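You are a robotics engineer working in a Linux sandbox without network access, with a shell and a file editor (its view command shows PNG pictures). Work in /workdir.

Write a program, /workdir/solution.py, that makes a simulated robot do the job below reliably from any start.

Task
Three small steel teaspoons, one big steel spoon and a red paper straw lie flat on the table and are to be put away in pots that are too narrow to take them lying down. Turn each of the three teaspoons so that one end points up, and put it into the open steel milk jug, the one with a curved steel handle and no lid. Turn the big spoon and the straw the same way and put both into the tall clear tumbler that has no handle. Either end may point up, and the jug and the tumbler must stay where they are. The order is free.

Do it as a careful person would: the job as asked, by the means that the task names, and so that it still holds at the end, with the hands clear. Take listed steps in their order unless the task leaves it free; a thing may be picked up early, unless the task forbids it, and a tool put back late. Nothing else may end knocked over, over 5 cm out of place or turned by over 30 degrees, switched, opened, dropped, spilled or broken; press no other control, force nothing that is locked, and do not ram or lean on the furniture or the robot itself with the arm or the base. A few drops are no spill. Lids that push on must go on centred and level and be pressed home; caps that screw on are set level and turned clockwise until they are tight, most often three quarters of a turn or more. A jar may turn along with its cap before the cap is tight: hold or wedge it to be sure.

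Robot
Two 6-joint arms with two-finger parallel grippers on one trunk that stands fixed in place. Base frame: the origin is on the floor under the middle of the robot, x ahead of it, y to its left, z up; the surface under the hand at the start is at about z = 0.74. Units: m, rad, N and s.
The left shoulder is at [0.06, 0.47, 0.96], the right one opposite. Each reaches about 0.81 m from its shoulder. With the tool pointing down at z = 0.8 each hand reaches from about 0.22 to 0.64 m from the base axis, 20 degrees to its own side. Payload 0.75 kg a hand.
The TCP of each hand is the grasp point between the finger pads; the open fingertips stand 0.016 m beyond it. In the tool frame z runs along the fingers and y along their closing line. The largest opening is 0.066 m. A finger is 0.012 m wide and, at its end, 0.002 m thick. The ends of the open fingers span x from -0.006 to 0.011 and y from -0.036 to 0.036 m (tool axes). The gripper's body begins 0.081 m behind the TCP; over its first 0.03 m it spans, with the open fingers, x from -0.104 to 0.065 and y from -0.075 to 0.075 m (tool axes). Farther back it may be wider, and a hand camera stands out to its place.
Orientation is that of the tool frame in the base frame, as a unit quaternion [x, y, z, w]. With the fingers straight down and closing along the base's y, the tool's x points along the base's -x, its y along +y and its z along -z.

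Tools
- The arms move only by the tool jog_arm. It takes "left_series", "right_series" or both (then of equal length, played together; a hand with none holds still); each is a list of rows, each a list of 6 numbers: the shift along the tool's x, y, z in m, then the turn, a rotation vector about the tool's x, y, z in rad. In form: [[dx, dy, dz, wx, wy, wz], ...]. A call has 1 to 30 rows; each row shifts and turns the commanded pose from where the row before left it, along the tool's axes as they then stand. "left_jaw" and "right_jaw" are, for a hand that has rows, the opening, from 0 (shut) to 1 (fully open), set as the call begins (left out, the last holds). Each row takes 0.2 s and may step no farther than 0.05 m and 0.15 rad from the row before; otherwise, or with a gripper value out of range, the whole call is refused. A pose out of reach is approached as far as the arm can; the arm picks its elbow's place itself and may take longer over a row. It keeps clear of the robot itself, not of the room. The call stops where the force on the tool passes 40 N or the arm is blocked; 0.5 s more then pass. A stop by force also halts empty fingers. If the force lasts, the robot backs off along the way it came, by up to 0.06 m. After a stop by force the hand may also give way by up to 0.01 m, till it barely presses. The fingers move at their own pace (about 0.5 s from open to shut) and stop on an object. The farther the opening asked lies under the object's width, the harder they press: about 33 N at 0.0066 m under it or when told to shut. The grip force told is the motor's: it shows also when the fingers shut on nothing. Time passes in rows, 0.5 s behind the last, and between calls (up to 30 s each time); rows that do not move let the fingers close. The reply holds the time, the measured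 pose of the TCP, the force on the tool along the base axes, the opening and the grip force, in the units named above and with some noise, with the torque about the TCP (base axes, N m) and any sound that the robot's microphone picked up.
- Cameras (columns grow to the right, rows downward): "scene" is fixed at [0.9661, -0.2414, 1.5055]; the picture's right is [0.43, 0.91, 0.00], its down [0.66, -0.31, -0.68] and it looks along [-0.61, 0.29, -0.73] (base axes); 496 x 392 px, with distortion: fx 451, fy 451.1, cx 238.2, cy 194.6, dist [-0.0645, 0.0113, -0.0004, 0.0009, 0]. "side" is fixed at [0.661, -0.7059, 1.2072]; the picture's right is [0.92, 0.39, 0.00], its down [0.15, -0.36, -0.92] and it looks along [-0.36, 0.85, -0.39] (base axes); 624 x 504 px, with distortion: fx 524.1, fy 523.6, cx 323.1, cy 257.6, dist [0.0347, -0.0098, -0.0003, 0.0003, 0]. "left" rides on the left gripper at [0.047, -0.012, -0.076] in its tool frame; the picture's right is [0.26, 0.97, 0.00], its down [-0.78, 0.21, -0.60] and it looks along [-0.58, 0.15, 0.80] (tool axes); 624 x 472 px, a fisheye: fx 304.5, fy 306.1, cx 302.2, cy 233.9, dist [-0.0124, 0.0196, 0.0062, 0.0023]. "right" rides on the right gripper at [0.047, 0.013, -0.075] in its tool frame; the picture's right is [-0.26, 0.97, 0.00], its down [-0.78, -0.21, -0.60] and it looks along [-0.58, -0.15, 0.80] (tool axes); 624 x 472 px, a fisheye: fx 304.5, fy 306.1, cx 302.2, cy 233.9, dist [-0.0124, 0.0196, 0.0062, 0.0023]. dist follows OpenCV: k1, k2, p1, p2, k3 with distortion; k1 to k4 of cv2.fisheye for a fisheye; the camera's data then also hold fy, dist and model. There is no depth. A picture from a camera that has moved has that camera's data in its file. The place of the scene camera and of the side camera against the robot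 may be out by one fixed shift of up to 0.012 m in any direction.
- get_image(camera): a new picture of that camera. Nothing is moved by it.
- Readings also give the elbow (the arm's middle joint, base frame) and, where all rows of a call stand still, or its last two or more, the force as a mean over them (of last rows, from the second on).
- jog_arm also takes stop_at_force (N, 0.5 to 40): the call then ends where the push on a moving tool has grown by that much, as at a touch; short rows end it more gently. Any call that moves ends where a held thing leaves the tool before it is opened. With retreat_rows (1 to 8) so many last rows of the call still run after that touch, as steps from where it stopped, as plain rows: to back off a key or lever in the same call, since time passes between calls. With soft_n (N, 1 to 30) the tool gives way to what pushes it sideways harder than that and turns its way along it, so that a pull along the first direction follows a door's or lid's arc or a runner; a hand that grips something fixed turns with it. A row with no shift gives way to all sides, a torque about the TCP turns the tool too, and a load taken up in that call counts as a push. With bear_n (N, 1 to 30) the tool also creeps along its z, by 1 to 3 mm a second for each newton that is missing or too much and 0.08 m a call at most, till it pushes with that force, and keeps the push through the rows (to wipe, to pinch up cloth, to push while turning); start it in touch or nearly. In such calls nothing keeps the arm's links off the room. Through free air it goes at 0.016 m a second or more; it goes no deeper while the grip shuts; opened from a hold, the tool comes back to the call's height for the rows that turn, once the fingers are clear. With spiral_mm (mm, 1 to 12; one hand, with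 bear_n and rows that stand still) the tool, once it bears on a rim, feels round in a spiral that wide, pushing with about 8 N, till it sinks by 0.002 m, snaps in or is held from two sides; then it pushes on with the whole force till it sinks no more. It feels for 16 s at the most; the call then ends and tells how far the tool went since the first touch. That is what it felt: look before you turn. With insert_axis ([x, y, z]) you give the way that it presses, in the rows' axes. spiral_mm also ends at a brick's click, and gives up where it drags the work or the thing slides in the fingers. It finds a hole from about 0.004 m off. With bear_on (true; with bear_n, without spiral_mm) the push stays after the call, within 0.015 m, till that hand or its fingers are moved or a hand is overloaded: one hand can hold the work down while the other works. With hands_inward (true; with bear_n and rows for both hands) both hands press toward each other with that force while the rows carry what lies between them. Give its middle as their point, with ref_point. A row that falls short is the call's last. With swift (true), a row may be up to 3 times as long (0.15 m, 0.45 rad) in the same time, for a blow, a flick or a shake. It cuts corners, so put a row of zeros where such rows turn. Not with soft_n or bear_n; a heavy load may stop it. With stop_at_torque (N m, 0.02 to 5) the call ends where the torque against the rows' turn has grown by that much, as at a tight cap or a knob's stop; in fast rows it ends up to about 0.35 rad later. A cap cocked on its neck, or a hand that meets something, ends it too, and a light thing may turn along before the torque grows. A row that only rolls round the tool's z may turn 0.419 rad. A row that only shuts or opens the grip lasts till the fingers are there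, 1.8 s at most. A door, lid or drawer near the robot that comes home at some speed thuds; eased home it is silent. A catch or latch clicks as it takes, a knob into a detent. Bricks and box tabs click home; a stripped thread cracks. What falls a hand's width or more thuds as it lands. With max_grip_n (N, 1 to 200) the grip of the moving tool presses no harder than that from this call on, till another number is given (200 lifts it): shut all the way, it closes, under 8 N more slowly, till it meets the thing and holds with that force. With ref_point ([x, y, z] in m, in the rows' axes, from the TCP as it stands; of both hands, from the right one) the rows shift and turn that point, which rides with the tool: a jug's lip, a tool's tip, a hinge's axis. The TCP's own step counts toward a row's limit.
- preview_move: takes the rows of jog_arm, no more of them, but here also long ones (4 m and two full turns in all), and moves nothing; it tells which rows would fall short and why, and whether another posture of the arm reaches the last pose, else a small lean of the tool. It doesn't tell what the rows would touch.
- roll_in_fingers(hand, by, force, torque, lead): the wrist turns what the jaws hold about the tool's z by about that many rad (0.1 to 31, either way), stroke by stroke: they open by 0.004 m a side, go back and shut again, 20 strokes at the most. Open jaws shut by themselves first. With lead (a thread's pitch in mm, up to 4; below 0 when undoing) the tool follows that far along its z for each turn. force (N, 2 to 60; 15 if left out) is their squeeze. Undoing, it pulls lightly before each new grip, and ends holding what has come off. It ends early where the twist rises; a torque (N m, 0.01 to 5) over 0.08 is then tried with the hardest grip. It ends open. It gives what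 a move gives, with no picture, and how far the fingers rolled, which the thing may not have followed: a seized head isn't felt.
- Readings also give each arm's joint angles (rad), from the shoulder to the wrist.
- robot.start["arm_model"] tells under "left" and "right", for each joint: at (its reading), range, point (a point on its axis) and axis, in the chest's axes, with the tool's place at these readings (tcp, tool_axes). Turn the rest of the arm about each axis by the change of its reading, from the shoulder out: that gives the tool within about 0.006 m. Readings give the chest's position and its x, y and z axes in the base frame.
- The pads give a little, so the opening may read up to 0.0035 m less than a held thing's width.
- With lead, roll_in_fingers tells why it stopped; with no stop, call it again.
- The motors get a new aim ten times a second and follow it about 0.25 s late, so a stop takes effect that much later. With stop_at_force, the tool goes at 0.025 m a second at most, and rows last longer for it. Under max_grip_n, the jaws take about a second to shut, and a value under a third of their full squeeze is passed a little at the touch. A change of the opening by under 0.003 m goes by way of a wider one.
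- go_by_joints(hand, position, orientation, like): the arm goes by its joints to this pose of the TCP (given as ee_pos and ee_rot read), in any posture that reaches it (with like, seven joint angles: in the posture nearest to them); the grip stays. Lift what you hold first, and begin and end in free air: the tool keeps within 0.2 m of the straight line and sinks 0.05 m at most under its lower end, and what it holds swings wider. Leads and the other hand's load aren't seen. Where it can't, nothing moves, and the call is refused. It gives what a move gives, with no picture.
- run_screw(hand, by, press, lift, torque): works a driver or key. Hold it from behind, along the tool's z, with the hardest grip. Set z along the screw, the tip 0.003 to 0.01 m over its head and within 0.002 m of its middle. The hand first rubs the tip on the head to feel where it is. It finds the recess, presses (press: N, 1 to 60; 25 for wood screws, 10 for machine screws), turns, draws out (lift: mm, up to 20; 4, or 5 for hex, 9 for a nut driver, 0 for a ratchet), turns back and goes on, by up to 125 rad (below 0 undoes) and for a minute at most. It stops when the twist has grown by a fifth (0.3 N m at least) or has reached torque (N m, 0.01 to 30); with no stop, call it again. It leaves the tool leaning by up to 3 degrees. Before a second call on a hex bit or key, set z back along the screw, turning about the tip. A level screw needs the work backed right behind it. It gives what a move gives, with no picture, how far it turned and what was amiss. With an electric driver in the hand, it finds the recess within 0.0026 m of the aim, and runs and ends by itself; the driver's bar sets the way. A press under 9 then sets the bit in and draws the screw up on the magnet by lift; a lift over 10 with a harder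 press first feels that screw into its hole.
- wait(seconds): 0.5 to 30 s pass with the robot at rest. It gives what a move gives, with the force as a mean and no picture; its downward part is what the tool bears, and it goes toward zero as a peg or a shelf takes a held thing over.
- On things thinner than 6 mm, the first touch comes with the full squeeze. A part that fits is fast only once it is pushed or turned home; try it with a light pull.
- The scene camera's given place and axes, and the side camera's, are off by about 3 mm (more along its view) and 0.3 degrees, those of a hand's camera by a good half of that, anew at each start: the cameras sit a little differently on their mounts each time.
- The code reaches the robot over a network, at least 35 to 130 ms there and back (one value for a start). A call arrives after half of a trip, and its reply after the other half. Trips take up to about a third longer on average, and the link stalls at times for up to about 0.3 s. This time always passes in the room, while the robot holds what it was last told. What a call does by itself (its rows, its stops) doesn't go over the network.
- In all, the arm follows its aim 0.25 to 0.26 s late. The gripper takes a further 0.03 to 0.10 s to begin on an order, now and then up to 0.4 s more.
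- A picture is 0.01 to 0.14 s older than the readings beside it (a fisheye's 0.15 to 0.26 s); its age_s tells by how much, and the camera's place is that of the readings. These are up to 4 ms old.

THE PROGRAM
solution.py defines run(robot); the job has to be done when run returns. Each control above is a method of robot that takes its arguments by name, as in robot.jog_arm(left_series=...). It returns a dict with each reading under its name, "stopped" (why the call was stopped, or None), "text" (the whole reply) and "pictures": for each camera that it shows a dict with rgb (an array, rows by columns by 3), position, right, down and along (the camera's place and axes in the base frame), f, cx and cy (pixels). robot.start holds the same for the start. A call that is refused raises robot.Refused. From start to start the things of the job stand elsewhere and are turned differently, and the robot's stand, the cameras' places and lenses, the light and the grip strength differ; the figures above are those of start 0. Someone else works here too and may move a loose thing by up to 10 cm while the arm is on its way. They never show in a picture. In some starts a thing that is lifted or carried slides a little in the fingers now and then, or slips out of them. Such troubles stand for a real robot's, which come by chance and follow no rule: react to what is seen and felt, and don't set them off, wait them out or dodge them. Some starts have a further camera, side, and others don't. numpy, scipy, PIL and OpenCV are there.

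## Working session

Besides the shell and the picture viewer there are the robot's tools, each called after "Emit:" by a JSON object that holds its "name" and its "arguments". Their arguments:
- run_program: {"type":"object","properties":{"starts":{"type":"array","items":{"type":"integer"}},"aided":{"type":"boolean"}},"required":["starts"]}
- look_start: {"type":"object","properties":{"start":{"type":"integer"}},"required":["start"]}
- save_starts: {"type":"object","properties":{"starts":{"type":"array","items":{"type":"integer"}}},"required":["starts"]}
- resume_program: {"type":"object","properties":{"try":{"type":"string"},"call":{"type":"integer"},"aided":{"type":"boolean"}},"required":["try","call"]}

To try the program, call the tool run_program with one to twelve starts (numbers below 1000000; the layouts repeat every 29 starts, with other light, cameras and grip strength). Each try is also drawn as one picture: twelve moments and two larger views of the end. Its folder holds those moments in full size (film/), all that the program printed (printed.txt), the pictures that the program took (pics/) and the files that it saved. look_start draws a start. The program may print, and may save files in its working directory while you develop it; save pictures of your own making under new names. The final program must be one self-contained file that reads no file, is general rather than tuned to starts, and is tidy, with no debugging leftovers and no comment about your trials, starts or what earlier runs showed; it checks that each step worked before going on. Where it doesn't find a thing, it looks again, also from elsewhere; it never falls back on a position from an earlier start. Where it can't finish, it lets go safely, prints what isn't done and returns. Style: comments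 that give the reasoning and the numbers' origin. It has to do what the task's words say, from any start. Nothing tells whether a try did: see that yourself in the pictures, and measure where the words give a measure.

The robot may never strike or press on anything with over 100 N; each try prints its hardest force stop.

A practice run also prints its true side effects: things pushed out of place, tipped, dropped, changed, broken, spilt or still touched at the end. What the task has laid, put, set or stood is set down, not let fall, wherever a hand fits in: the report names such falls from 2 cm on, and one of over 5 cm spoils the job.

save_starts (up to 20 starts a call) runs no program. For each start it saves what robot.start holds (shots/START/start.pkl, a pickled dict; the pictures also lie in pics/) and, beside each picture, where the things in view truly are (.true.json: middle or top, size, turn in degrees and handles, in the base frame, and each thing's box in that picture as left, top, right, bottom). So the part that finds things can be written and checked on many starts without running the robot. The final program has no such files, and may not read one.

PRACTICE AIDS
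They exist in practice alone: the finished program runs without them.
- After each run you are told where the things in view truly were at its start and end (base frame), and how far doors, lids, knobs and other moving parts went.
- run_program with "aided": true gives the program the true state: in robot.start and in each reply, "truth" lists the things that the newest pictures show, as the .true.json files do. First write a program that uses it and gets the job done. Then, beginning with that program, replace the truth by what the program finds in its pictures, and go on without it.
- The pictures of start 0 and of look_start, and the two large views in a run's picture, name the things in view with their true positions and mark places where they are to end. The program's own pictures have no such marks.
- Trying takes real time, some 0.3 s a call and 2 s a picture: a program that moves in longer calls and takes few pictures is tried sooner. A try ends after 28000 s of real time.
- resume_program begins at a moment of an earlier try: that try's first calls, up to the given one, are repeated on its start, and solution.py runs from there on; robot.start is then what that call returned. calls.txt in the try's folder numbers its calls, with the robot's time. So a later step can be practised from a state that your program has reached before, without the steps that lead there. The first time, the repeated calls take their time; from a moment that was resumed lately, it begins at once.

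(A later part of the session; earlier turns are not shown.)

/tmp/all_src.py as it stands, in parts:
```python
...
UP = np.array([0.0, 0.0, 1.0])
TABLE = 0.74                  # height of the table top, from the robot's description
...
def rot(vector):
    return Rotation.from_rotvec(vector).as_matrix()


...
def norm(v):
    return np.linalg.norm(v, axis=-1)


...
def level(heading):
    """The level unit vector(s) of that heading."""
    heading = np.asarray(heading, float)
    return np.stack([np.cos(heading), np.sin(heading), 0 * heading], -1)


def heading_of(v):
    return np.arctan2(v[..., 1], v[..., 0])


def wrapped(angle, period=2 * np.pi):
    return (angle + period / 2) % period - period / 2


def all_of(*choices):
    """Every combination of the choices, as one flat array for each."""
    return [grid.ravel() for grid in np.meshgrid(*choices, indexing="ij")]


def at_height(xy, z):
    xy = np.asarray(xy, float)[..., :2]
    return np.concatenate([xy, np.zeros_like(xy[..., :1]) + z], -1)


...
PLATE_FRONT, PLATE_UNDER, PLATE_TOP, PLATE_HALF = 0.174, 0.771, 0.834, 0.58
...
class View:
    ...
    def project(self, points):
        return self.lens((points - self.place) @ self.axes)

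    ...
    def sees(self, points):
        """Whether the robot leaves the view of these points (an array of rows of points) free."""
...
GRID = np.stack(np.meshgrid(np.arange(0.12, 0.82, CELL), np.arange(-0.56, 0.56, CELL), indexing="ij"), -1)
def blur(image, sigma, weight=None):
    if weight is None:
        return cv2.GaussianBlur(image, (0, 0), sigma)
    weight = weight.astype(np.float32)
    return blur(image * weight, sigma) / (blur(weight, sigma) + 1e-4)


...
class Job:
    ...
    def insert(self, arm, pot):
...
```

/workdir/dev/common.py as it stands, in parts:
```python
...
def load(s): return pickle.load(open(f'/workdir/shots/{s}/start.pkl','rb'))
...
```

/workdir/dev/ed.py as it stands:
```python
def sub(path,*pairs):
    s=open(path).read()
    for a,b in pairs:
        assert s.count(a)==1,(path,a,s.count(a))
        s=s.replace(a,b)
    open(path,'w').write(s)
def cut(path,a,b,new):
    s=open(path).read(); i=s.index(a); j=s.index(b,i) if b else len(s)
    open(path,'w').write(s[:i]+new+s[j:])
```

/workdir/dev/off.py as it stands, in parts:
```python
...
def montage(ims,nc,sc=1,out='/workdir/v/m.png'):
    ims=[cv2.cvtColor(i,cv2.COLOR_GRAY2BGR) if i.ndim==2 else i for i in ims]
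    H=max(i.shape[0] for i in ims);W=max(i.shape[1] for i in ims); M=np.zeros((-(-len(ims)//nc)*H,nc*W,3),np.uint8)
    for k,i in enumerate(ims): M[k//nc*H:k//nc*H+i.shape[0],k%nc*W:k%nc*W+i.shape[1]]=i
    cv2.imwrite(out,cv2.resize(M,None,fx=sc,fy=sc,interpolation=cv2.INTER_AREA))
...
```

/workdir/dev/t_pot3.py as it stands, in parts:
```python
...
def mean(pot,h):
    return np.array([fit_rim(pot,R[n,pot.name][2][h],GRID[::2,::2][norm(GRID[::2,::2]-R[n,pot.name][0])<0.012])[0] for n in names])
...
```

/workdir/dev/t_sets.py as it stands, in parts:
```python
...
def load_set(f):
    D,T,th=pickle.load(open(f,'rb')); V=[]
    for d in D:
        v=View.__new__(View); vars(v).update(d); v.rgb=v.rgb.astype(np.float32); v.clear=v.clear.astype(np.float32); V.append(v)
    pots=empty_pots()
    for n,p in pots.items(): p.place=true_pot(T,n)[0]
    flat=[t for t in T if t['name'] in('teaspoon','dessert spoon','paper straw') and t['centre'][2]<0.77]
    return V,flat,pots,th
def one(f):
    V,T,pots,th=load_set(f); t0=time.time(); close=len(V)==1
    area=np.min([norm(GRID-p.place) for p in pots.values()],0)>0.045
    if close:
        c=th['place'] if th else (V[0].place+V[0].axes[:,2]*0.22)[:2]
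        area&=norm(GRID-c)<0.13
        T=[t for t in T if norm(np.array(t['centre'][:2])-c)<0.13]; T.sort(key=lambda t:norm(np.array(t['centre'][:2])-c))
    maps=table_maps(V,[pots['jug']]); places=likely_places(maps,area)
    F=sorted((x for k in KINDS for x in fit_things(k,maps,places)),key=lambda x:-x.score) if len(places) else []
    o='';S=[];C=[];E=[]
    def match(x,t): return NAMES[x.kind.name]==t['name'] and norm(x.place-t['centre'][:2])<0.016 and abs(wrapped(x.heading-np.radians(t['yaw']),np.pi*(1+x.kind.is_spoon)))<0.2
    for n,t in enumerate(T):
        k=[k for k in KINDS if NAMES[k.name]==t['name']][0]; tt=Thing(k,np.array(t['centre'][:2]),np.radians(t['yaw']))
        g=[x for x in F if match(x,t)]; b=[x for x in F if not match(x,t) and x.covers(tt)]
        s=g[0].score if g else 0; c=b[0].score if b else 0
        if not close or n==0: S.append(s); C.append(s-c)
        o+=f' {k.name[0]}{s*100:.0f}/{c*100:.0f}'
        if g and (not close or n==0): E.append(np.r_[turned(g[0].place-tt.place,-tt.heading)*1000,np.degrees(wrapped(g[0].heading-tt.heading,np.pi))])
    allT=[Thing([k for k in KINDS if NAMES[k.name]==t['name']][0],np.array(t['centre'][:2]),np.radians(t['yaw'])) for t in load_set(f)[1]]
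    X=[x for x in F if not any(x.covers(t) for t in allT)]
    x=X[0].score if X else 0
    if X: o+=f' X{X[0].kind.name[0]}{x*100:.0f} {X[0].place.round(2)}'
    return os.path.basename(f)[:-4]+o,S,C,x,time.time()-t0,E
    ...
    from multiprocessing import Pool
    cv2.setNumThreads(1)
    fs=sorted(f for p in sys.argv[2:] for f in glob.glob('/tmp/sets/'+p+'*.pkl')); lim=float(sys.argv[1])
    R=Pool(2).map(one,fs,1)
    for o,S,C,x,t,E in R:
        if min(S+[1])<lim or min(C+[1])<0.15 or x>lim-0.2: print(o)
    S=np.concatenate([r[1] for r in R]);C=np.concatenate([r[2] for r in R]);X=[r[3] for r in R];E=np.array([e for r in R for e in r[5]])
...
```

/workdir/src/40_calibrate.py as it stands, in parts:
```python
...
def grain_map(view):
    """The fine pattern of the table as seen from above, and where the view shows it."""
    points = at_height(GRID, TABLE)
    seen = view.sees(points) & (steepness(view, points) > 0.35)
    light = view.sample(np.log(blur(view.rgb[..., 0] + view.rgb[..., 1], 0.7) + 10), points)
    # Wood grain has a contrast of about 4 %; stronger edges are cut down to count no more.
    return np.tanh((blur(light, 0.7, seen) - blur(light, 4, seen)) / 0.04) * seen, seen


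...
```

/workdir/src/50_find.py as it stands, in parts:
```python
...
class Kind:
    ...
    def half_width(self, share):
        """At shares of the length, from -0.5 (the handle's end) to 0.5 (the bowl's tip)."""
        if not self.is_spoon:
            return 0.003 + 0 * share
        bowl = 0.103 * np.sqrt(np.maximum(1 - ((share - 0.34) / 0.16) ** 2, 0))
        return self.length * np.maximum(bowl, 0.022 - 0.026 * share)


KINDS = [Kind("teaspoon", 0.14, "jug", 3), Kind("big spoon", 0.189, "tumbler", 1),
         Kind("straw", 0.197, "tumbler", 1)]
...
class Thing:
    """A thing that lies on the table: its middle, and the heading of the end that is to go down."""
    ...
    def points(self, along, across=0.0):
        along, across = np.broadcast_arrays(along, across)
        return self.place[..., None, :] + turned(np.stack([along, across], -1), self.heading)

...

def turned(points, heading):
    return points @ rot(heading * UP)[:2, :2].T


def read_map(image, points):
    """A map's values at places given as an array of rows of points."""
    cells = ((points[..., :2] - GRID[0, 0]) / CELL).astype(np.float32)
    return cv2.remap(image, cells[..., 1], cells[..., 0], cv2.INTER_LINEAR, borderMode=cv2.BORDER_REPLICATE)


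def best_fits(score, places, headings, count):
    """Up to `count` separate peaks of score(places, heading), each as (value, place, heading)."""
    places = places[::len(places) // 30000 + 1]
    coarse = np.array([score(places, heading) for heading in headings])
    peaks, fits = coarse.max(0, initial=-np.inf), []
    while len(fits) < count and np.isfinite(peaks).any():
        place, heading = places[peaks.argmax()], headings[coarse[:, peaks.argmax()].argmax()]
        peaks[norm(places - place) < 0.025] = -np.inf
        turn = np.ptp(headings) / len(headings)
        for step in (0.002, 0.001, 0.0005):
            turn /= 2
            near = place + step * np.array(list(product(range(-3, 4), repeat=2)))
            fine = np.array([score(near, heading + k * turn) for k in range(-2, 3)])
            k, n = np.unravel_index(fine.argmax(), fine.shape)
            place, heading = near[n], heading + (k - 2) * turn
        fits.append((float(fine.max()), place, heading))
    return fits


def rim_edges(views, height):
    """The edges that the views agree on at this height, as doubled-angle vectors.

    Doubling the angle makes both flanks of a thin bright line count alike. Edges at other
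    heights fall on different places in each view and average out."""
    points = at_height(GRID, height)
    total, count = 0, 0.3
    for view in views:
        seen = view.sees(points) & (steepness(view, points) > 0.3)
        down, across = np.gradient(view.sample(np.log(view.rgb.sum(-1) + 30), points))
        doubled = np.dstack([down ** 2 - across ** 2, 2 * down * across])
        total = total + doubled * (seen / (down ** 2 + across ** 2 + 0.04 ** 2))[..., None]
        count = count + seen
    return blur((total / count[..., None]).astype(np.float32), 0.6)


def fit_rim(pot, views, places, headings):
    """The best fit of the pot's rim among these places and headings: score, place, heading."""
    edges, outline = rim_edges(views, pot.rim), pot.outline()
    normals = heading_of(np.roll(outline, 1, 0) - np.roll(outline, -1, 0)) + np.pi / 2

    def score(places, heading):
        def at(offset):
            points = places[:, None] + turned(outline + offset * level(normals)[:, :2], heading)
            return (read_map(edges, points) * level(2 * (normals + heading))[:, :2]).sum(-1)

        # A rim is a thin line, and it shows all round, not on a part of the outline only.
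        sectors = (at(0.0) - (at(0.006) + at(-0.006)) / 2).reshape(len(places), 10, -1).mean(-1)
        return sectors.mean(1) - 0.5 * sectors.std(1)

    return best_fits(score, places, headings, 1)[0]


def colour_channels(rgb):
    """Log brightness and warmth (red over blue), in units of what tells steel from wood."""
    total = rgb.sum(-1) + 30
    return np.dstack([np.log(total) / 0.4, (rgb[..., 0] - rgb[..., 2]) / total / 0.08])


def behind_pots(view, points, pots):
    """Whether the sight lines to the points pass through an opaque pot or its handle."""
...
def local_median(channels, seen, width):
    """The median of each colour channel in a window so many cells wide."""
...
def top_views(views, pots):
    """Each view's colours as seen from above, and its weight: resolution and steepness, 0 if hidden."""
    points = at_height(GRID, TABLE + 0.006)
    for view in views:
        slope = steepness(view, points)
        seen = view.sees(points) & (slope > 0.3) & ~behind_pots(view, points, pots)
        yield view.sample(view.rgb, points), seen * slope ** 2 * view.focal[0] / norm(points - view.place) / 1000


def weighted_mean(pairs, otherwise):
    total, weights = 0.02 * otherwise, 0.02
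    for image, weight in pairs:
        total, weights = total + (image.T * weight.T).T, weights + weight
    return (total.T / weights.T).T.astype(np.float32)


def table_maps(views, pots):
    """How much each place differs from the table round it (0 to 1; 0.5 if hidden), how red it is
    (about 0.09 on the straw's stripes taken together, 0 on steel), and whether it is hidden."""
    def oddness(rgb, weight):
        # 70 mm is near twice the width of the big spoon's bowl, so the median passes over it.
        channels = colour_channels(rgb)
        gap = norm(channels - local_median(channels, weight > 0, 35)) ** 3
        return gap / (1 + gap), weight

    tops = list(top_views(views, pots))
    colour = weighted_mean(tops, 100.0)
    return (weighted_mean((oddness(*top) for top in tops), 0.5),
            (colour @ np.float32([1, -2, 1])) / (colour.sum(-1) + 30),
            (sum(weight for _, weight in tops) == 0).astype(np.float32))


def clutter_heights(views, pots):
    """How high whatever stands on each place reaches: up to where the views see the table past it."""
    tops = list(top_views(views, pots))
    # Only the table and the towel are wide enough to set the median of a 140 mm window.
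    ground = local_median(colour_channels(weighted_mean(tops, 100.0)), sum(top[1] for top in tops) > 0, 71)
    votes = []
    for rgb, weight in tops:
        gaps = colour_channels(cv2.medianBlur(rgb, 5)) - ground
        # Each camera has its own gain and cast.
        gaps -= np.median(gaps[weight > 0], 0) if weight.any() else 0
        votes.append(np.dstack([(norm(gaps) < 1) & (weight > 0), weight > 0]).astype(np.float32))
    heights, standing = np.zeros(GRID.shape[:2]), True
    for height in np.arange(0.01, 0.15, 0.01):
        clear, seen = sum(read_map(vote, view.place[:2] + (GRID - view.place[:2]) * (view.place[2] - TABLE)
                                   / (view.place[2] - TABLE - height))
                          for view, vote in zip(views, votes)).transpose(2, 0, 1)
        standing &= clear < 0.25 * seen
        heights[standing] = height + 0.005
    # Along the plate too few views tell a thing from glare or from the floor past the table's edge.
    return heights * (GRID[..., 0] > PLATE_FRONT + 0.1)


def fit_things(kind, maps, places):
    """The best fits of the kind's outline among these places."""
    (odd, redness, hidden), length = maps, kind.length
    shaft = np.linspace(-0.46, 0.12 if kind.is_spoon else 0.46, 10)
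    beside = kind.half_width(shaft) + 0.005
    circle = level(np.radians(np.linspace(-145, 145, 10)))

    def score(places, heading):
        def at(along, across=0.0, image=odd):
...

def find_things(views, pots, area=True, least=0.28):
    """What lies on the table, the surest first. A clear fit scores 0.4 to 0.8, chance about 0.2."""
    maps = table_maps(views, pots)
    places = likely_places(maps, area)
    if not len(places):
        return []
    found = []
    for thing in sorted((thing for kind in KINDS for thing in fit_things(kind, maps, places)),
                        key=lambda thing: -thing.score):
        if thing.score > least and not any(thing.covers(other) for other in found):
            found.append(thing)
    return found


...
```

View /workdir/v/m.png

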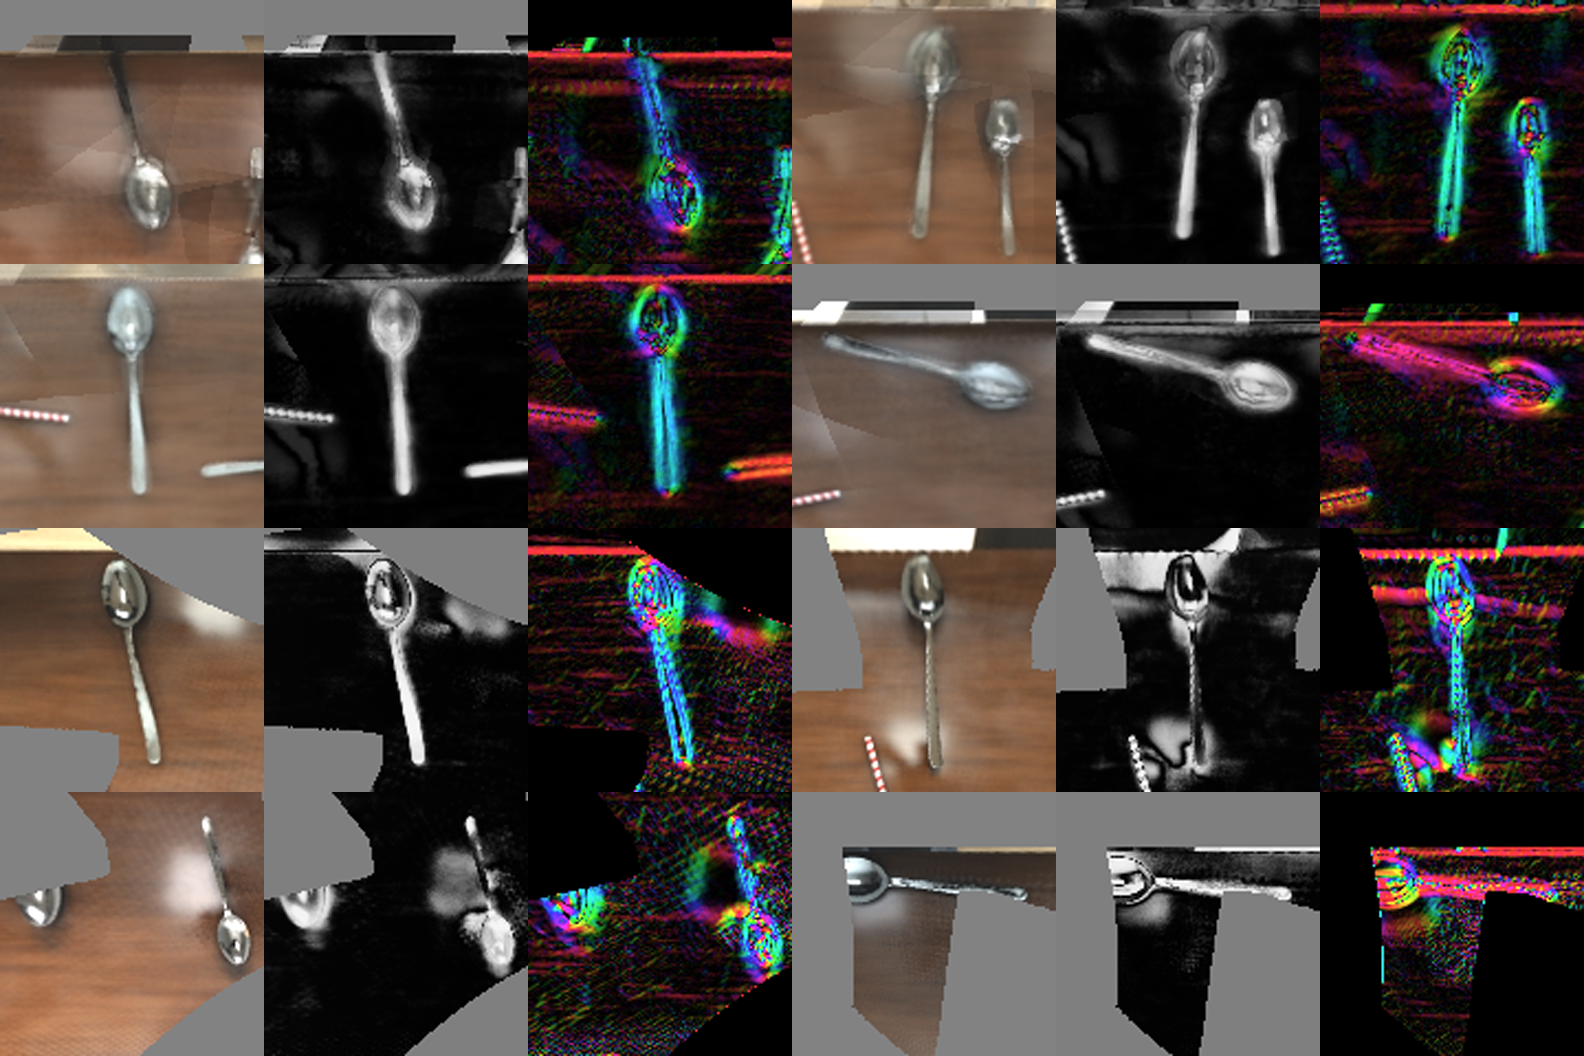

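```bash
cd /workdir; export OMP_NUM_THREADS=1; cp -r src /tmp/src_ctx3; python3 - <<'E'
import sys; sys.path.insert(0,'dev')
from ed import *
p='src/50_find.py'
cut(p,'def table_maps(','def clutter_heights(','''def past(view, height):
    """Where the view's sight lines through the map's places at this height meet the table."""
    return view.place[:2] + (GRID - view.place[:2]) * (view.place[2] - TABLE) / (view.place[2] - TABLE - height)


def doubled_edges(channels, faint):
    """Edges as vectors of twice their normal's angle, so that both flanks of a thin line count
    alike. Their length is 0.5 for a step of `faint` a cell, and 1 for any strong one."""
    down, across = np.gradient(channels, axis=(0, 1))
    doubled = np.dstack([(down ** 2 - across ** 2).sum(-1), (2 * down * across).sum(-1)])
    return doubled / ((down ** 2 + across ** 2).sum(-1, keepdims=True) + faint ** 2)


def table_maps(views, pots):
    """What the views agree on at the height of a handle's end (3 mm) and of a neck or bowl (12 mm).

    The four channels: how much a place differs from the table round it (0 to 1), its edges, and
    whether it is hidden. Then the redness: 0.09 on the straw's stripes taken together, 0 on steel."""
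    tops, cues = list(top_views(views, pots)), []
    for rgb, weight in tops:
        channels = colour_channels(rgb)
        # 70 mm is near twice the width of the big spoon's bowl, so the median passes over it.
        odd = norm(channels - local_median(channels, weight > 0, 35)) ** 2
        cues.append(np.dstack([odd / (odd + P['odd']), doubled_edges(blur(channels, 0.5), P['faint']), 0 * odd,
                               weight]).astype(np.float32))
    maps = [weighted_mean(((cue[..., :4], cue[..., 4]) for cue in (read_map(cue, past(view, height))
                                                                   for view, cue in zip(views, cues))),
                          np.float32([0, 0, 0, 1])) for height in (0.003, 0.012)]
    colour = weighted_mean(tops, np.float32([100] * 3))
    return *maps, (colour @ np.float32([1, -2, 1])) / (colour.sum(-1) + 30)


''')
cut(p,'def weighted_mean(','def past(','''def weighted_mean(pairs, unseen):
    """The mean of maps, each with a map of its weights; `unseen` where none has any."""
    total, weights = 0.002 * unseen, 0.002
    for image, weight in pairs:
        total, weights = total + image * weight[..., None], weights + weight[..., None]
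    return (total / weights).astype(np.float32)


''')
sub(p,('at_height(GRID, TABLE + 0.006)\n    for view','at_height(GRID, TABLE)\n    for view'),
('''seen = view.sees(points) & (slope > 0.3) & ~behind_pots(view, points, pots)''','''seen = view.sees(points) & (slope > 0.3) & ~behind_pots(view, points, pots) & (GRID[..., 0] > PLATE_FRONT + 0.002)'''),
('weighted_mean(tops, 100.0)), sum','weighted_mean(tops, np.float32([100] * 3))), sum'),
('''read_map(vote, view.place[:2] + (GRID - view.place[:2]) * (view.place[2] - TABLE)
                                   / (view.place[2] - TABLE - height))
                          for view''','''read_map(vote, past(view, height)) for view'''))
cut(p,'def fit_things(','def find_things(','''P = dict(odd=0.5, faint=0.2, we=0.5, hid=0.3)


def fit_things(kind, maps, places):
    """The best fits of the kind's outline among these places."""
    (low, high, redness), length = maps, kind.length
    circle = level(np.radians(np.linspace(-140, 140, 12)))[:, :2]
    bowl_axes = np.array([0.16, 0.103]) * length

    def score(places, heading):
        def at(image, along, across=0.0, normal=np.pi / 2):
            """Oddness, the strength of edges with that normal, and hiddenness, for each place and point."""
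            cue = read_map(image, Thing(kind, places, heading).points(along, across))
            return cue[..., 0], (cue[..., 1:3] * level(2 * (normal + heading))[..., :2]).sum(-1), cue[..., 3]

        def shaft(image, along):
            """How much there is of a strip as wide as the handle: odd between edges, plain outside."""
            half = kind.half_width(np.clip(along / length, -0.5, 0.1))
            odd, _, hidden = at(image, along)
            flanks = [at(image, along, side * (half + 0.0005))[1] for side in (1, -1)]
            beside = [at(image, along, side * (half + 0.007)) for side in (1, -1)]
            region = odd - (beside[0][0] + beside[1][0]) / 2
            edge = np.minimum(*flanks) - P.get('eb', 0.5) * (beside[0][1] + beside[1][1]) / 2
            return (1 - P['we']) * region + P['we'] * edge, hidden

        def steady(values, hidden):
            # What is out of sight counts as a poor fit, but not as a gap.
            values = values + P['hid'] * hidden
            return values.mean(1) - 0.5 * values.std(1)

        def end(sign):
            values, hidden = shaft(low, sign * (length / 2 + np.array([-0.012, -0.005, 0.005, 0.011, 0.02])))
            _, edge, _ = at(low, np.array([sign * length / 2]), normal=0.0)
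            return values[:, :2].mean(1) - np.maximum(values[:, 2:], 0).mean(1) + 0.2 * edge[:, 0] + P['hid'] * hidden[:, 1]

        def bowl():
            normals = heading_of(circle / bowl_axes)
            (inside, _, _), (_, edge, hidden), (outside, halo, _) = (
                at(high, *([0.34 * length, 0] + (bowl_axes + margin) * circle).T, normals) for margin in (-0.004, 0, 0.007))
            return steady((1 - P['we']) * (inside - outside) + P['we'] * (edge - P.get('eb', 0.5) * halo), hidden)

        if kind.is_spoon:
            pieces = shaft(low, np.linspace(-0.45, -0.25, 4) * length), shaft(high, np.linspace(-0.15, 0.12, 5) * length)
            parts = [steady(*map(np.hstack, zip(*pieces))), end(-1), bowl()]
        else:
            parts = [steady(*shaft(low, np.linspace(-0.45, 0.45, 10) * length)), end(-1), end(1)]
        along = np.linspace(0.24 if kind.is_spoon else -0.45, 0.45, 10) * length
        red = read_map(redness, Thing(kind, places, heading).points(along)).mean(1)
        tint = np.clip(1.4 - np.abs(red) / 0.06 if kind.is_spoon else red / 0.06, 0.4, 1)
        if P.get('dbg'): return np.array(parts), red
        # Each part has to be there: a bright line or a blob alone makes no spoon.
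        return (np.mean(parts, 0) + np.min(parts, 0)) / 2 * tint

    if P.get('dbg'): return score
    fits = best_fits(score, places, np.arange(0, 2 * np.pi, np.radians(5)), 12)
    return [Thing(kind, place, heading, value) for value, place, heading in fits]


def likely_places(maps, area):
    """A thing's middle lies on the thing, so only odd places are worth trying."""
    odd = np.maximum(maps[0][..., 0], maps[1][..., 0])
    return GRID[(odd > 0.2) & (odd > blur(odd, 3) + 0.06) & area]


''')
sub(p,('def read_map(image, points):','def read_map(image, points):'))
E
python3 - <<'E'
import re
s=open('/workdir/src/50_find.py').read()
# cv2.remap takes at most 4 channels
s=s.replace('''        cues.append(np.dstack([odd / (odd + P['odd']), doubled_edges(blur(channels, 0.5), P['faint']), 0 * odd,
                               weight]).astype(np.float32))
    maps = [weighted_mean(((cue[..., :4], cue[..., 4]) for cue in (read_map(cue, past(view, height))
                                                                   for view, cue in zip(views, cues))),
                          np.float32([0, 0, 0, 1])) for height in (0.003, 0.012)]
''','''        edges = doubled_edges(blur(channels, 0.5), P['faint'])
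        cues.append((np.dstack([odd / (odd + P['odd']), edges, 0 * odd]), weight.astype(np.float32)))
    maps = [weighted_mean(([read_map(image, past(view, height)) for image in cue] for view, cue in zip(views, cues)),
                          np.float32([0, 0, 0, 1])) for height in (0.003, 0.012)]
''')
open('/workdir/src/50_find.py','w').write(s)
E
time timeout 550 python3 dev/t_sets.py 0.62 S_009 S_005_start1 S_005_start27;  time timeout 300 python3 dev/t_sets.py 0.42 C
```

```text
S_005_start10_0 t54/22 t54/20 t56/20 b50/30 s45/19 Xt23 [ 0.46 -0.03]
S_005_start11_0 t57/9 t57/21 t58/0 b36/33 s55/17 Xt21 [ 0.17 -0.1 ]
S_005_start13_0 t68/20 t64/17 t64/16 b53/23 s56/19 Xt18 [ 0.33 -0.24]
S_005_start16_0 t58/19 t63/10 t67/16 b56/25 s49/0 Xt26 [ 0.18 -0.33]
S_005_start1_0 t48/17 t52/18 t52/0 b43/23 s49/12 Xt24 [ 0.52 -0.53]
S_005_start27_0 t62/9 t60/19 t62/19 b48/26 s60/18 Xt25 [ 0.18 -0.14]
S_009_start0_0 t55/18 t59/15 t62/8 b44/27 s57/9 Xt25 [0.17 0.09]
S_009_start11_0 t44/0 t46/17 t58/0 b35/30 s51/18 Xt24 [0.17 0.22]
S_009_start26_0 t62/0 t62/16 t59/21 b55/23 s58/8 Xb27 [ 0.17 -0.09]
S_009_start9_0 t52/8 t44/17 t60/9 b51/24 s52/19 Xt28 [ 0.48 -0.53]
10 true [0.347 0.434 0.499 0.555] margin [0.026 0.184 0.315 0.38 ] false [0.247 0.271 0.284] t 44.5 err [-1.4 -0.   0.2] [3.4 3.5 0.5]
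C_008_start6_107 t65/37 b46/45 Xt23 [0.26 0.04]
C_008_start6_157 t70/36 b44/43 Xt27 [0.27 0.02]
C_008_start6_188 b57/42 Xb25 [ 0.31 -0.07]
C_008_start6_216 s49/28 Xt26 [ 0.27 -0.28]
C_008_start6_78 t65/35 Xt29 [0.4  0.42]
C_009_start0_105 t53/33 b0/37 Xt26 [ 0.47 -0.09]
C_009_start0_123 t66/35 Xt26 [0.38 0.14]
C_009_start0_190 b46/34 Xt30 [ 0.29 -0.07]
C_009_start0_201 b53/31 Xb30 [ 0.24 -0.15]
C_009_start0_204 b42/37 Xt27 [ 0.29 -0.21]
C_009_start0_259 b0/21 Xb23 [ 0.2  -0.12]
C_009_start0_330 b14/25 Xb28 [ 0.22 -0.25]
C_009_start0_376 b44/38 Xt32 [ 0.28 -0.23]
C_009_start0_438 b53/35 Xb26 [0.36 0.03]
C_009_start0_49 t57/32 Xt30 [0.54 0.37]
C_009_start0_493 b44/31 Xb23 [ 0.38 -0.01]
C_009_start0_77 t66/30 t51/41 Xb35 [ 0.42 -0.01]
C_009_start11_144 t37/24 Xb29 [ 0.17 -0.04]
C_009_start11_190 t39/25 Xb30 [ 0.17 -0.04]
C_009_start11_234 s48/24 Xb29 [ 0.19 -0.28]
C_009_start11_245 s50/35 Xt30 [ 0.17 -0.29]
C_009_start11_248 s56/32 Xt30 [ 0.17 -0.33]
C_009_start11_275 t61/25 Xb30 [0.42 0.03]
C_009_start11_278 t30/21 Xb26 [ 0.17 -0.02]
C_009_start11_324 t37/25 Xt30 [ 0.17 -0.06]
C_009_start11_370 t37/24 Xt30 [ 0.17 -0.06]
C_009_start11_414 t38/25 Xb26 [ 0.17 -0.02]
C_009_start11_49 t58/35 Xt24 [0.26 0.31]
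C_009_start11_75 t67/33 t62/37 Xt28 [0.35 0.11]
C_009_start26_150 t63/38 t34/28 Xt25 [0.24 0.12]
C_009_start26_176 t34/36 Xt25 [0.28 0.08]
C_009_start26_202 b53/34 Xb31 [ 0.18 -0.05]
C_009_start26_205 b42/36 Xb27 [0.22 0.05]
C_009_start26_250 s61/27 Xt29 [ 0.3  -0.14]
C_009_start26_277 b40/34 Xb35 [ 0.19 -0.03]
C_009_start26_280 b55/36 Xt30 [0.17 0.12]
C_009_start26_283 b47/39 Xt30 [0.17 0.14]
C_009_start26_286 b51/41 Xt30 [0.17 0.16]
C_009_start26_298 b42/46 Xb30 [ 0.17 -0.09]
C_009_start26_49 t63/41 t51/46 Xt30 [0.17 0.25]
C_009_start26_65 t62/34 t71/20 Xt31 [0.2  0.27]
C_009_start26_93 t68/33 Xb30 [0.19 0.23]
C_009_start9_144 t62/26 Xb26 [0.21 0.09]
C_009_start9_212 b30/38 s0/13 Xt27 [ 0.18 -0.1 ]
C_009_start9_238 s51/29 Xt25 [ 0.23 -0.29]
C_009_start9_49 t59/21 Xb34 [0.53 0.24]
C_009_start9_75 t64/33 t57/25 b33/39 Xb30 [ 0.35 -0.15]
50 true [0.    0.305 0.424 0.532] margin [-0.206 -0.059  0.115  0.206] false [0.289 0.313 0.354] t 5.6 err [-1.4 -0.2 -0. ] [3.3 2.4 1. ]
real	3m51.371s
user	7m9.623s
sys	0m10.693s

real	2m21.246s
user	4m32.753s
sys	0m3.785s
```

```bash
cd /workdir; export OMP_NUM_THREADS=1; python3 - <<'E'
import sys; sys.path.insert(0,'dev')
from ed import *
p='src/50_find.py'
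sub(p,('''def turned(points, heading):
    return points @ rot(heading * UP)[:2, :2].T
''','''def turned(points, heading):
    cos, sin, x, y = np.cos(heading), np.sin(heading), points[..., 0], points[..., 1]
    return np.stack([cos * x - sin * y, sin * x + cos * y], -1)
'''))
cut(p,'def best_fits(','def rim_edges(','''def best_fits(score, places, headings, count):
    """Up to `count` separate peaks of score(places, headings), each as (value, place, heading)."""
    batches = np.array_split(np.arange(len(places)), len(places) // 20000 + 1)
    peaks, fits = np.concatenate([score(places[batch], headings[batch]) for batch in batches]), []
    steps = np.column_stack(all_of(range(-2, 3), range(-2, 3), range(-2, 3)))
    while len(fits) < count and np.isfinite(peaks).any():
        place, heading = places[peaks.argmax()], headings[peaks.argmax()]
        peaks[(norm(places - place) < 0.02) & (np.abs(wrapped(headings - heading)) < 1)] = -np.inf
        for size in (0.002, 0.001, 0.0005):
            near = place + size * steps[:, :2], heading + size / 0.05 * steps[:, 2]
            fine = score(*near)
            place, heading = near[0][fine.argmax()], near[1][fine.argmax()]
        fits.append((float(fine.max()), place, heading))
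    return fits


''')
sub(p,('''    def score(places, heading):
        def at(offset):
            points = places[:, None] + turned(outline + offset * level(normals)[:, :2], heading)
            return (read_map(edges, points) * level(2 * (normals + heading))[:, :2]).sum(-1)
''','''    def score(places, headings):
        def at(offset):
            points = places[:, None] + turned(outline + offset * level(normals)[:, :2], headings[:, None])
            return edge_strength(read_map(edges, points), normals + headings[:, None])
'''),
('''    return best_fits(score, places, headings, 1)[0]
''','''    return best_fits(score, np.repeat(places, len(headings), 0), np.tile(headings, len(places)), 1)[0]
'''),
('''def rim_edges(''','''def edge_strength(edges, normal):
    return edges[..., 0] * np.cos(2 * normal) + edges[..., 1] * np.sin(2 * normal)


def rim_edges('''))
cut(p,'P = dict(','def find_things(','''P = dict(odd=0.5, faint=0.2, we=0.5, hid=0.45, eb=0.5, ee=0.2, out=0.007)


def fit_things(kind, maps, places, axes):
    """The best fits of the kind's outline among these places, lying about along these axes."""
    (low, high, redness), length = maps, kind.length
    circle = level(np.radians(np.linspace(-140, 140, 12)))[:, :2]
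    bowl_axes = np.array([0.16, 0.103]) * length

    def score(places, headings):
        things = Thing(kind, places, headings[:, None])

        def at(image, along, across=0.0, normal=np.pi / 2):
            """Oddness, the strength of edges with that normal, and hiddenness, for each thing and point."""
            cue = read_map(image, things.points(along, across))
            return cue[..., 0], edge_strength(cue[..., 1:3], normal + things.heading), cue[..., 3]

        def shaft(image, along):
            """How much there is of a strip as wide as the handle: odd between edges, plain outside."""
            half = kind.half_width(np.clip(along / length, -0.5, 0.1))
            odd, _, hidden = at(image, along)
            edge = np.minimum(at(image, along, half)[1], at(image, along, -half)[1])
            beside, halo, _ = np.add(at(image, along, half + P['out']), at(image, along, -half - P['out'])) / 2
            return (1 - P['we']) * (odd - beside) + P['we'] * (edge - P['eb'] * halo), hidden

        def end(sign):
            values, hidden = shaft(low, sign * (length / 2 + np.array([-0.012, -0.005, 0.005, 0.011, 0.02])))
            _, edge, _ = at(low, np.array([sign * length / 2]), normal=0.0)
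            step = values[:, :2].mean(1) - np.maximum(values[:, 2:], 0).mean(1) + P['ee'] * edge[:, 0]
            return step[:, None], hidden[:, 1:3].max(1, keepdims=True)

        def bowl():
            (inside, _, _), (_, edge, hidden), (outside, halo, _) = (
                at(high, *([0.34 * length, 0] + (bowl_axes + margin) * circle).T, heading_of(circle / bowl_axes))
                for margin in (-0.004, 0, P['out']))
            return (1 - P['we']) * (inside - outside) + P['we'] * (edge - P['eb'] * halo), hidden

        if kind.is_spoon:
            handle = shaft(low, np.linspace(-0.45, -0.25, 4) * length), shaft(high, np.linspace(-0.15, 0.12, 5) * length)
            parts = [np.concatenate(handle, -1), end(-1), bowl()]
        else:
            parts = [shaft(low, np.linspace(-0.45, 0.45, 10) * length), end(-1), end(1)]
        # What is out of sight counts as a fair fit in its part, and lowers the whole.
        seen = 1 - np.hstack([hidden for _, hidden in parts]).mean(1)
        parts = [values * (1 - hidden) + P['hid'] * hidden for values, hidden in parts]
        parts = [values.mean(1) - 0.5 * values.std(1) for values in parts]
        red = read_map(redness, things.points(np.linspace(0.24 if kind.is_spoon else -0.45, 0.45, 10) * length)).mean(1)
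        tint = np.clip(1.4 - np.abs(red) / 0.06 if kind.is_spoon else red / 0.06, 0.4, 1)
        if P.get('dbg'): return np.array(parts)[:,0], red, seen
        # Each part has to be there: a bright line or a blob alone makes no spoon.
        return (np.mean(parts, 0) + np.min(parts, 0)) / 2 * tint * seen

    if P.get('dbg'): return score
    turns = np.add.outer([0, np.pi], np.radians([-8, -4, 0, 4, 8])).ravel()
    fits = best_fits(score, np.repeat(places, len(turns), 0), np.add.outer(axes, turns).ravel(), 12)
    return [Thing(kind, place, heading, value) for value, place, heading in fits]


def likely_places(maps, area):
    """A thing's middle lies on a ridge of odd places; the edges round it tell the way it runs."""
    both = (maps[0] + maps[1]) / 2
    odd, edges = both[..., 0], blur(both[..., 1:3], 4)
    likely = (odd > blur(odd, 3) + 0.03) & (norm(edges) > 0.1) & area
    return GRID[likely], heading_of(edges[likely]) / 2 + np.pi / 2


''')
sub(p,('''    places = likely_places(maps, area)
''','''    places, axes = likely_places(maps, area)
'''),('fit_things(kind, maps, places)),','fit_things(kind, maps, places, axes)),'))
sub('dev/t_sets.py',('maps=table_maps(V,[pots[\'jug\']]); places=likely_places(maps,area)','''cf=f"/tmp/maps/{os.path.basename(f)}{P['odd']}_{P['faint']}"
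    if os.path.exists(cf): maps=pickle.load(open(cf,'rb'))
    else: maps=table_maps(V,[pots['jug']]); pickle.dump(maps,open(cf,'wb'))
    places,axes=likely_places(maps,area)'''),('fit_things(k,maps,places))','fit_things(k,maps,places,axes))'),
("    cv2.setNumThreads(1)\n","    cv2.setNumThreads(1); P.update(eval('dict(%s)'%os.environ.get('P',''))); os.makedirs('/tmp/maps',exist_ok=True)\n"),
("x>lim-0.2","x>0.28"))
E
time timeout 550 python3 dev/t_sets.py 0.42 S;  time timeout 300 python3 dev/t_sets.py 0.35 C
```

```text
S_005_start11_0 t57/18 t57/22 t57/18 b40/26 s55/18 Xt17 [0.64 0.45]
S_009_start11_0 t43/0 t46/14 t58/18 b39/24 s48/19 Xt18 [0.81 0.4 ]
S_009_start9_0 t52/17 t44/15 t60/20 b50/21 s51/20 Xt29 [ 0.48 -0.53]
19 true [0.393 0.432 0.512 0.567] margin [0.147 0.21  0.31  0.37 ] false [0.184 0.233 0.287] t 15.1 err [-0.6 -0.   0.1] [3.8 3.3 0.5]
C_008_start6_188 b56/42 Xt14 [ 0.32 -0.03]
C_009_start0_190 b32/28 Xt16 [ 0.3  -0.05]
C_009_start0_204 b26/27 Xt17 [ 0.29 -0.2 ]
C_009_start0_259 b15/23 Xt17 [ 0.24 -0.2 ]
C_009_start0_330 b14/22 Xt18 [ 0.24 -0.2 ]
C_009_start0_376 b25/28 Xt15 [ 0.3 -0.2]
C_009_start0_493 b42/32 Xt24 [ 0.38 -0.02]
C_009_start11_245 s49/38 Xb14 [ 0.21 -0.27]
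C_009_start11_278 t31/14 Xb19 [0.35 0.08]
C_009_start26_202 b45/31 Xb17 [ 0.19 -0.04]
C_009_start26_205 b32/32 Xb18 [0.2  0.02]
C_009_start26_277 b35/34 Xb18 [0.2 0. ]
C_009_start26_283 b48/39 Xb20 [0.2  0.08]
C_009_start26_286 b50/41 Xt22 [0.2  0.14]
C_009_start26_298 b44/46 Xt21 [0.2  0.14]
C_009_start9_212 b38/37 s0/9 Xt25 [ 0.18 -0.19]
50 true [0.144 0.256 0.379 0.497] margin [-0.073 -0.021  0.122  0.214] false [0.169 0.21  0.25 ] t 1.6 err [-1.8 -0.3  0. ] [3.8 2.3 1. ]
real	2m25.676s
user	4m29.227s
sys	0m15.470s

real	0m40.363s
user	1m12.787s
sys	0m4.669s
```

```bash
cd /workdir; export OMP_NUM_THREADS=1; for p in we=0.7 "we=0.7,eb=0.25" "we=0.7,ee=0.4" "we=0.7,out=0.009"; do echo $p; P=$p timeout 550 python3 dev/t_sets.py 0 S_009 S_005_start1 | tail -1;  P=$p timeout 300 python3 dev/t_sets.py 0 C | tail -1; done
```

```text
we=0.7
9 true [0.401 0.411 0.463 0.536] margin [0.171 0.212 0.324 0.364] false [0.196 0.216 0.241] t 8.4 err [-1.6 -0.1  0.1] [3.8 3.7 0.5]
50 true [0.187 0.26  0.4   0.48 ] margin [-0.044 -0.016  0.168  0.229] false [0.165 0.204 0.24 ] t 1.0 err [-1.6 -0.3  0.1] [4.  2.3 1. ]
we=0.7,eb=0.25
9 true [0.41  0.427 0.488 0.564] margin [0.148 0.218 0.35  0.388] false [0.191 0.246 0.249] t 7.8 err [-1.8 -0.1  0.1] [3.7 3.7 0.5]
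50 true [0.207 0.259 0.405 0.5  ] margin [-0.025 -0.014  0.178  0.223] false [0.165 0.215 0.245] t 1.0 err [-1.7 -0.1  0.2] [4.1 2.2 0.9]
we=0.7,ee=0.4
9 true [0.401 0.423 0.486 0.555] margin [0.171 0.211 0.317 0.37 ] false [0.204 0.227 0.25 ] t 7.8 err [-1.7 -0.1  0.2] [3.5 3.7 0.5]
50 true [0.197 0.272 0.418 0.5  ] margin [-0.031 -0.022  0.176  0.227] false [0.165 0.201 0.24 ] t 0.9 err [-1.8 -0.2  0.1] [3.7 2.2 1. ]
we=0.7,out=0.009
9 true [0.41  0.441 0.5   0.564] margin [0.163 0.231 0.327 0.388] false [0.193 0.224 0.256] t 7.8 err [-1.7 -0.1  0.2] [3.8 3.7 0.5]
50 true [0.207 0.263 0.438 0.5  ] margin [-0.051 -0.031  0.174  0.241] false [0.169 0.212 0.258] t 0.8 err [-1.4 -0.2  0.2] [3.7 2.3 1. ]
```

```bash
cd /workdir; export OMP_NUM_THREADS=1; sed -i 's/^P = dict.*/P = dict(odd=0.5, faint=0.2, we=0.7, hid=0.45, eb=0.4, ee=0.4, out=0.009)/' src/50_find.py; for p in faint=0.3 faint=0.13; do echo $p; P=$p timeout 550 python3 dev/t_sets.py 0 S_009 S_005_start1 | tail -1;  P=$p timeout 300 python3 dev/t_sets.py 0 C | tail -1; done; cat > /tmp/dbg.py <<'E'
import sys; sys.path.insert(0,'/workdir/dev')
from t_sets import *
ims=[]
for n in sys.argv[1:]:
    V,T,pots,th=load_set('/tmp/sets/'+n+'.pkl'); t=[t for t in T if t['name']=='dessert spoon'][0]
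    maps=table_maps(V,[pots['jug']]); c=np.array(t['centre'][:2]); places,axes=likely_places(maps,norm(GRID-c)<.05)
    F=[fit_things(k,maps,places,axes)[0] for k in KINDS[:2]]
    P['dbg']=1
    for x in F: print(n,x.kind.name,x.score,(x.place-c)*1000,fit_things(x.kind,maps,0,0)(x.place[None],np.array([x.heading])))
    P['dbg']=0
    im=cv2.resize(bgr(V[0]),None,fx=2,fy=2,interpolation=cv2.INTER_CUBIC); x=F[1]; s=np.linspace(-.5,.5,40)
    for sg in(1,-1):
        for p in V[0].project(at_height(x.points(s*.189,sg*x.kind.half_width(s)),TABLE+np.where(s<-.2,.003,.012)[:,None])): cv2.circle(im,(int(p[0]*2+1),int(p[1]*2+1)),1,(0,255,0),-1)
    ims.append(im[:760,250:950])
montage(ims,3,0.75)
E
python3 /tmp/dbg.py C_009_start0_259 C_009_start0_204 C_009_start26_298
```

```text
faint=0.3
9 true [0.4   0.44  0.502 0.552] margin [0.177 0.227 0.313 0.362] false [0.194 0.212 0.232] t 12.2 err [-1.7 -0.1  0.2] [3.6 3.7 0.5]
50 true [0.    0.242 0.403 0.507] margin [-0.27  -0.021  0.154  0.237] false [0.156 0.199 0.234] t 1.3 err [-2.2 -0.2  0.2] [3.8 2.1 0.9]
faint=0.13
9 true [0.418 0.468 0.547 0.615] margin [0.153 0.226 0.35  0.41 ] false [0.232 0.253 0.294] t 14.9 err [-1.7 -0.2  0.2] [3.6 3.6 0.6]
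50 true [0.268 0.304 0.48  0.543] margin [-0.066 -0.01   0.144  0.251] false [0.187 0.24  0.276] t 1.7 err [-1.9 -0.   0.3] [4.  2.2 1. ]
C_009_start0_259 teaspoon 0.28671039366752127 [31.  5.] (array([0.336, 0.512, 0.242]), array([-0.027], dtype=float32), array([0.998]))
C_009_start0_259 big spoon 0.283186739462819 [6. 2.] (array([0.268, 0.4  , 0.259]), array([-0.019], dtype=float32), array([0.997]))
C_009_start0_204 teaspoon 0.3056811394542465 [22.5  5. ] (array([0.731, 0.938, 0.177]), array([-0.014], dtype=float32), array([0.771]))
C_009_start0_204 big spoon 0.27774923768834353 [ 2. -1.] (array([0.486, 1.235, 0.416]), array([0.], dtype=float32), array([0.492]))
C_009_start26_298 teaspoon 0.482987210348232 [ 1. 27.] (array([0.519, 0.707, 0.419]), array([-0.019], dtype=float32), array([0.998]))
C_009_start26_298 big spoon 0.5036472060765983 [-1. -1.] (array([0.474, 0.581, 0.552]), array([-0.017], dtype=float32), array([0.997]))
```

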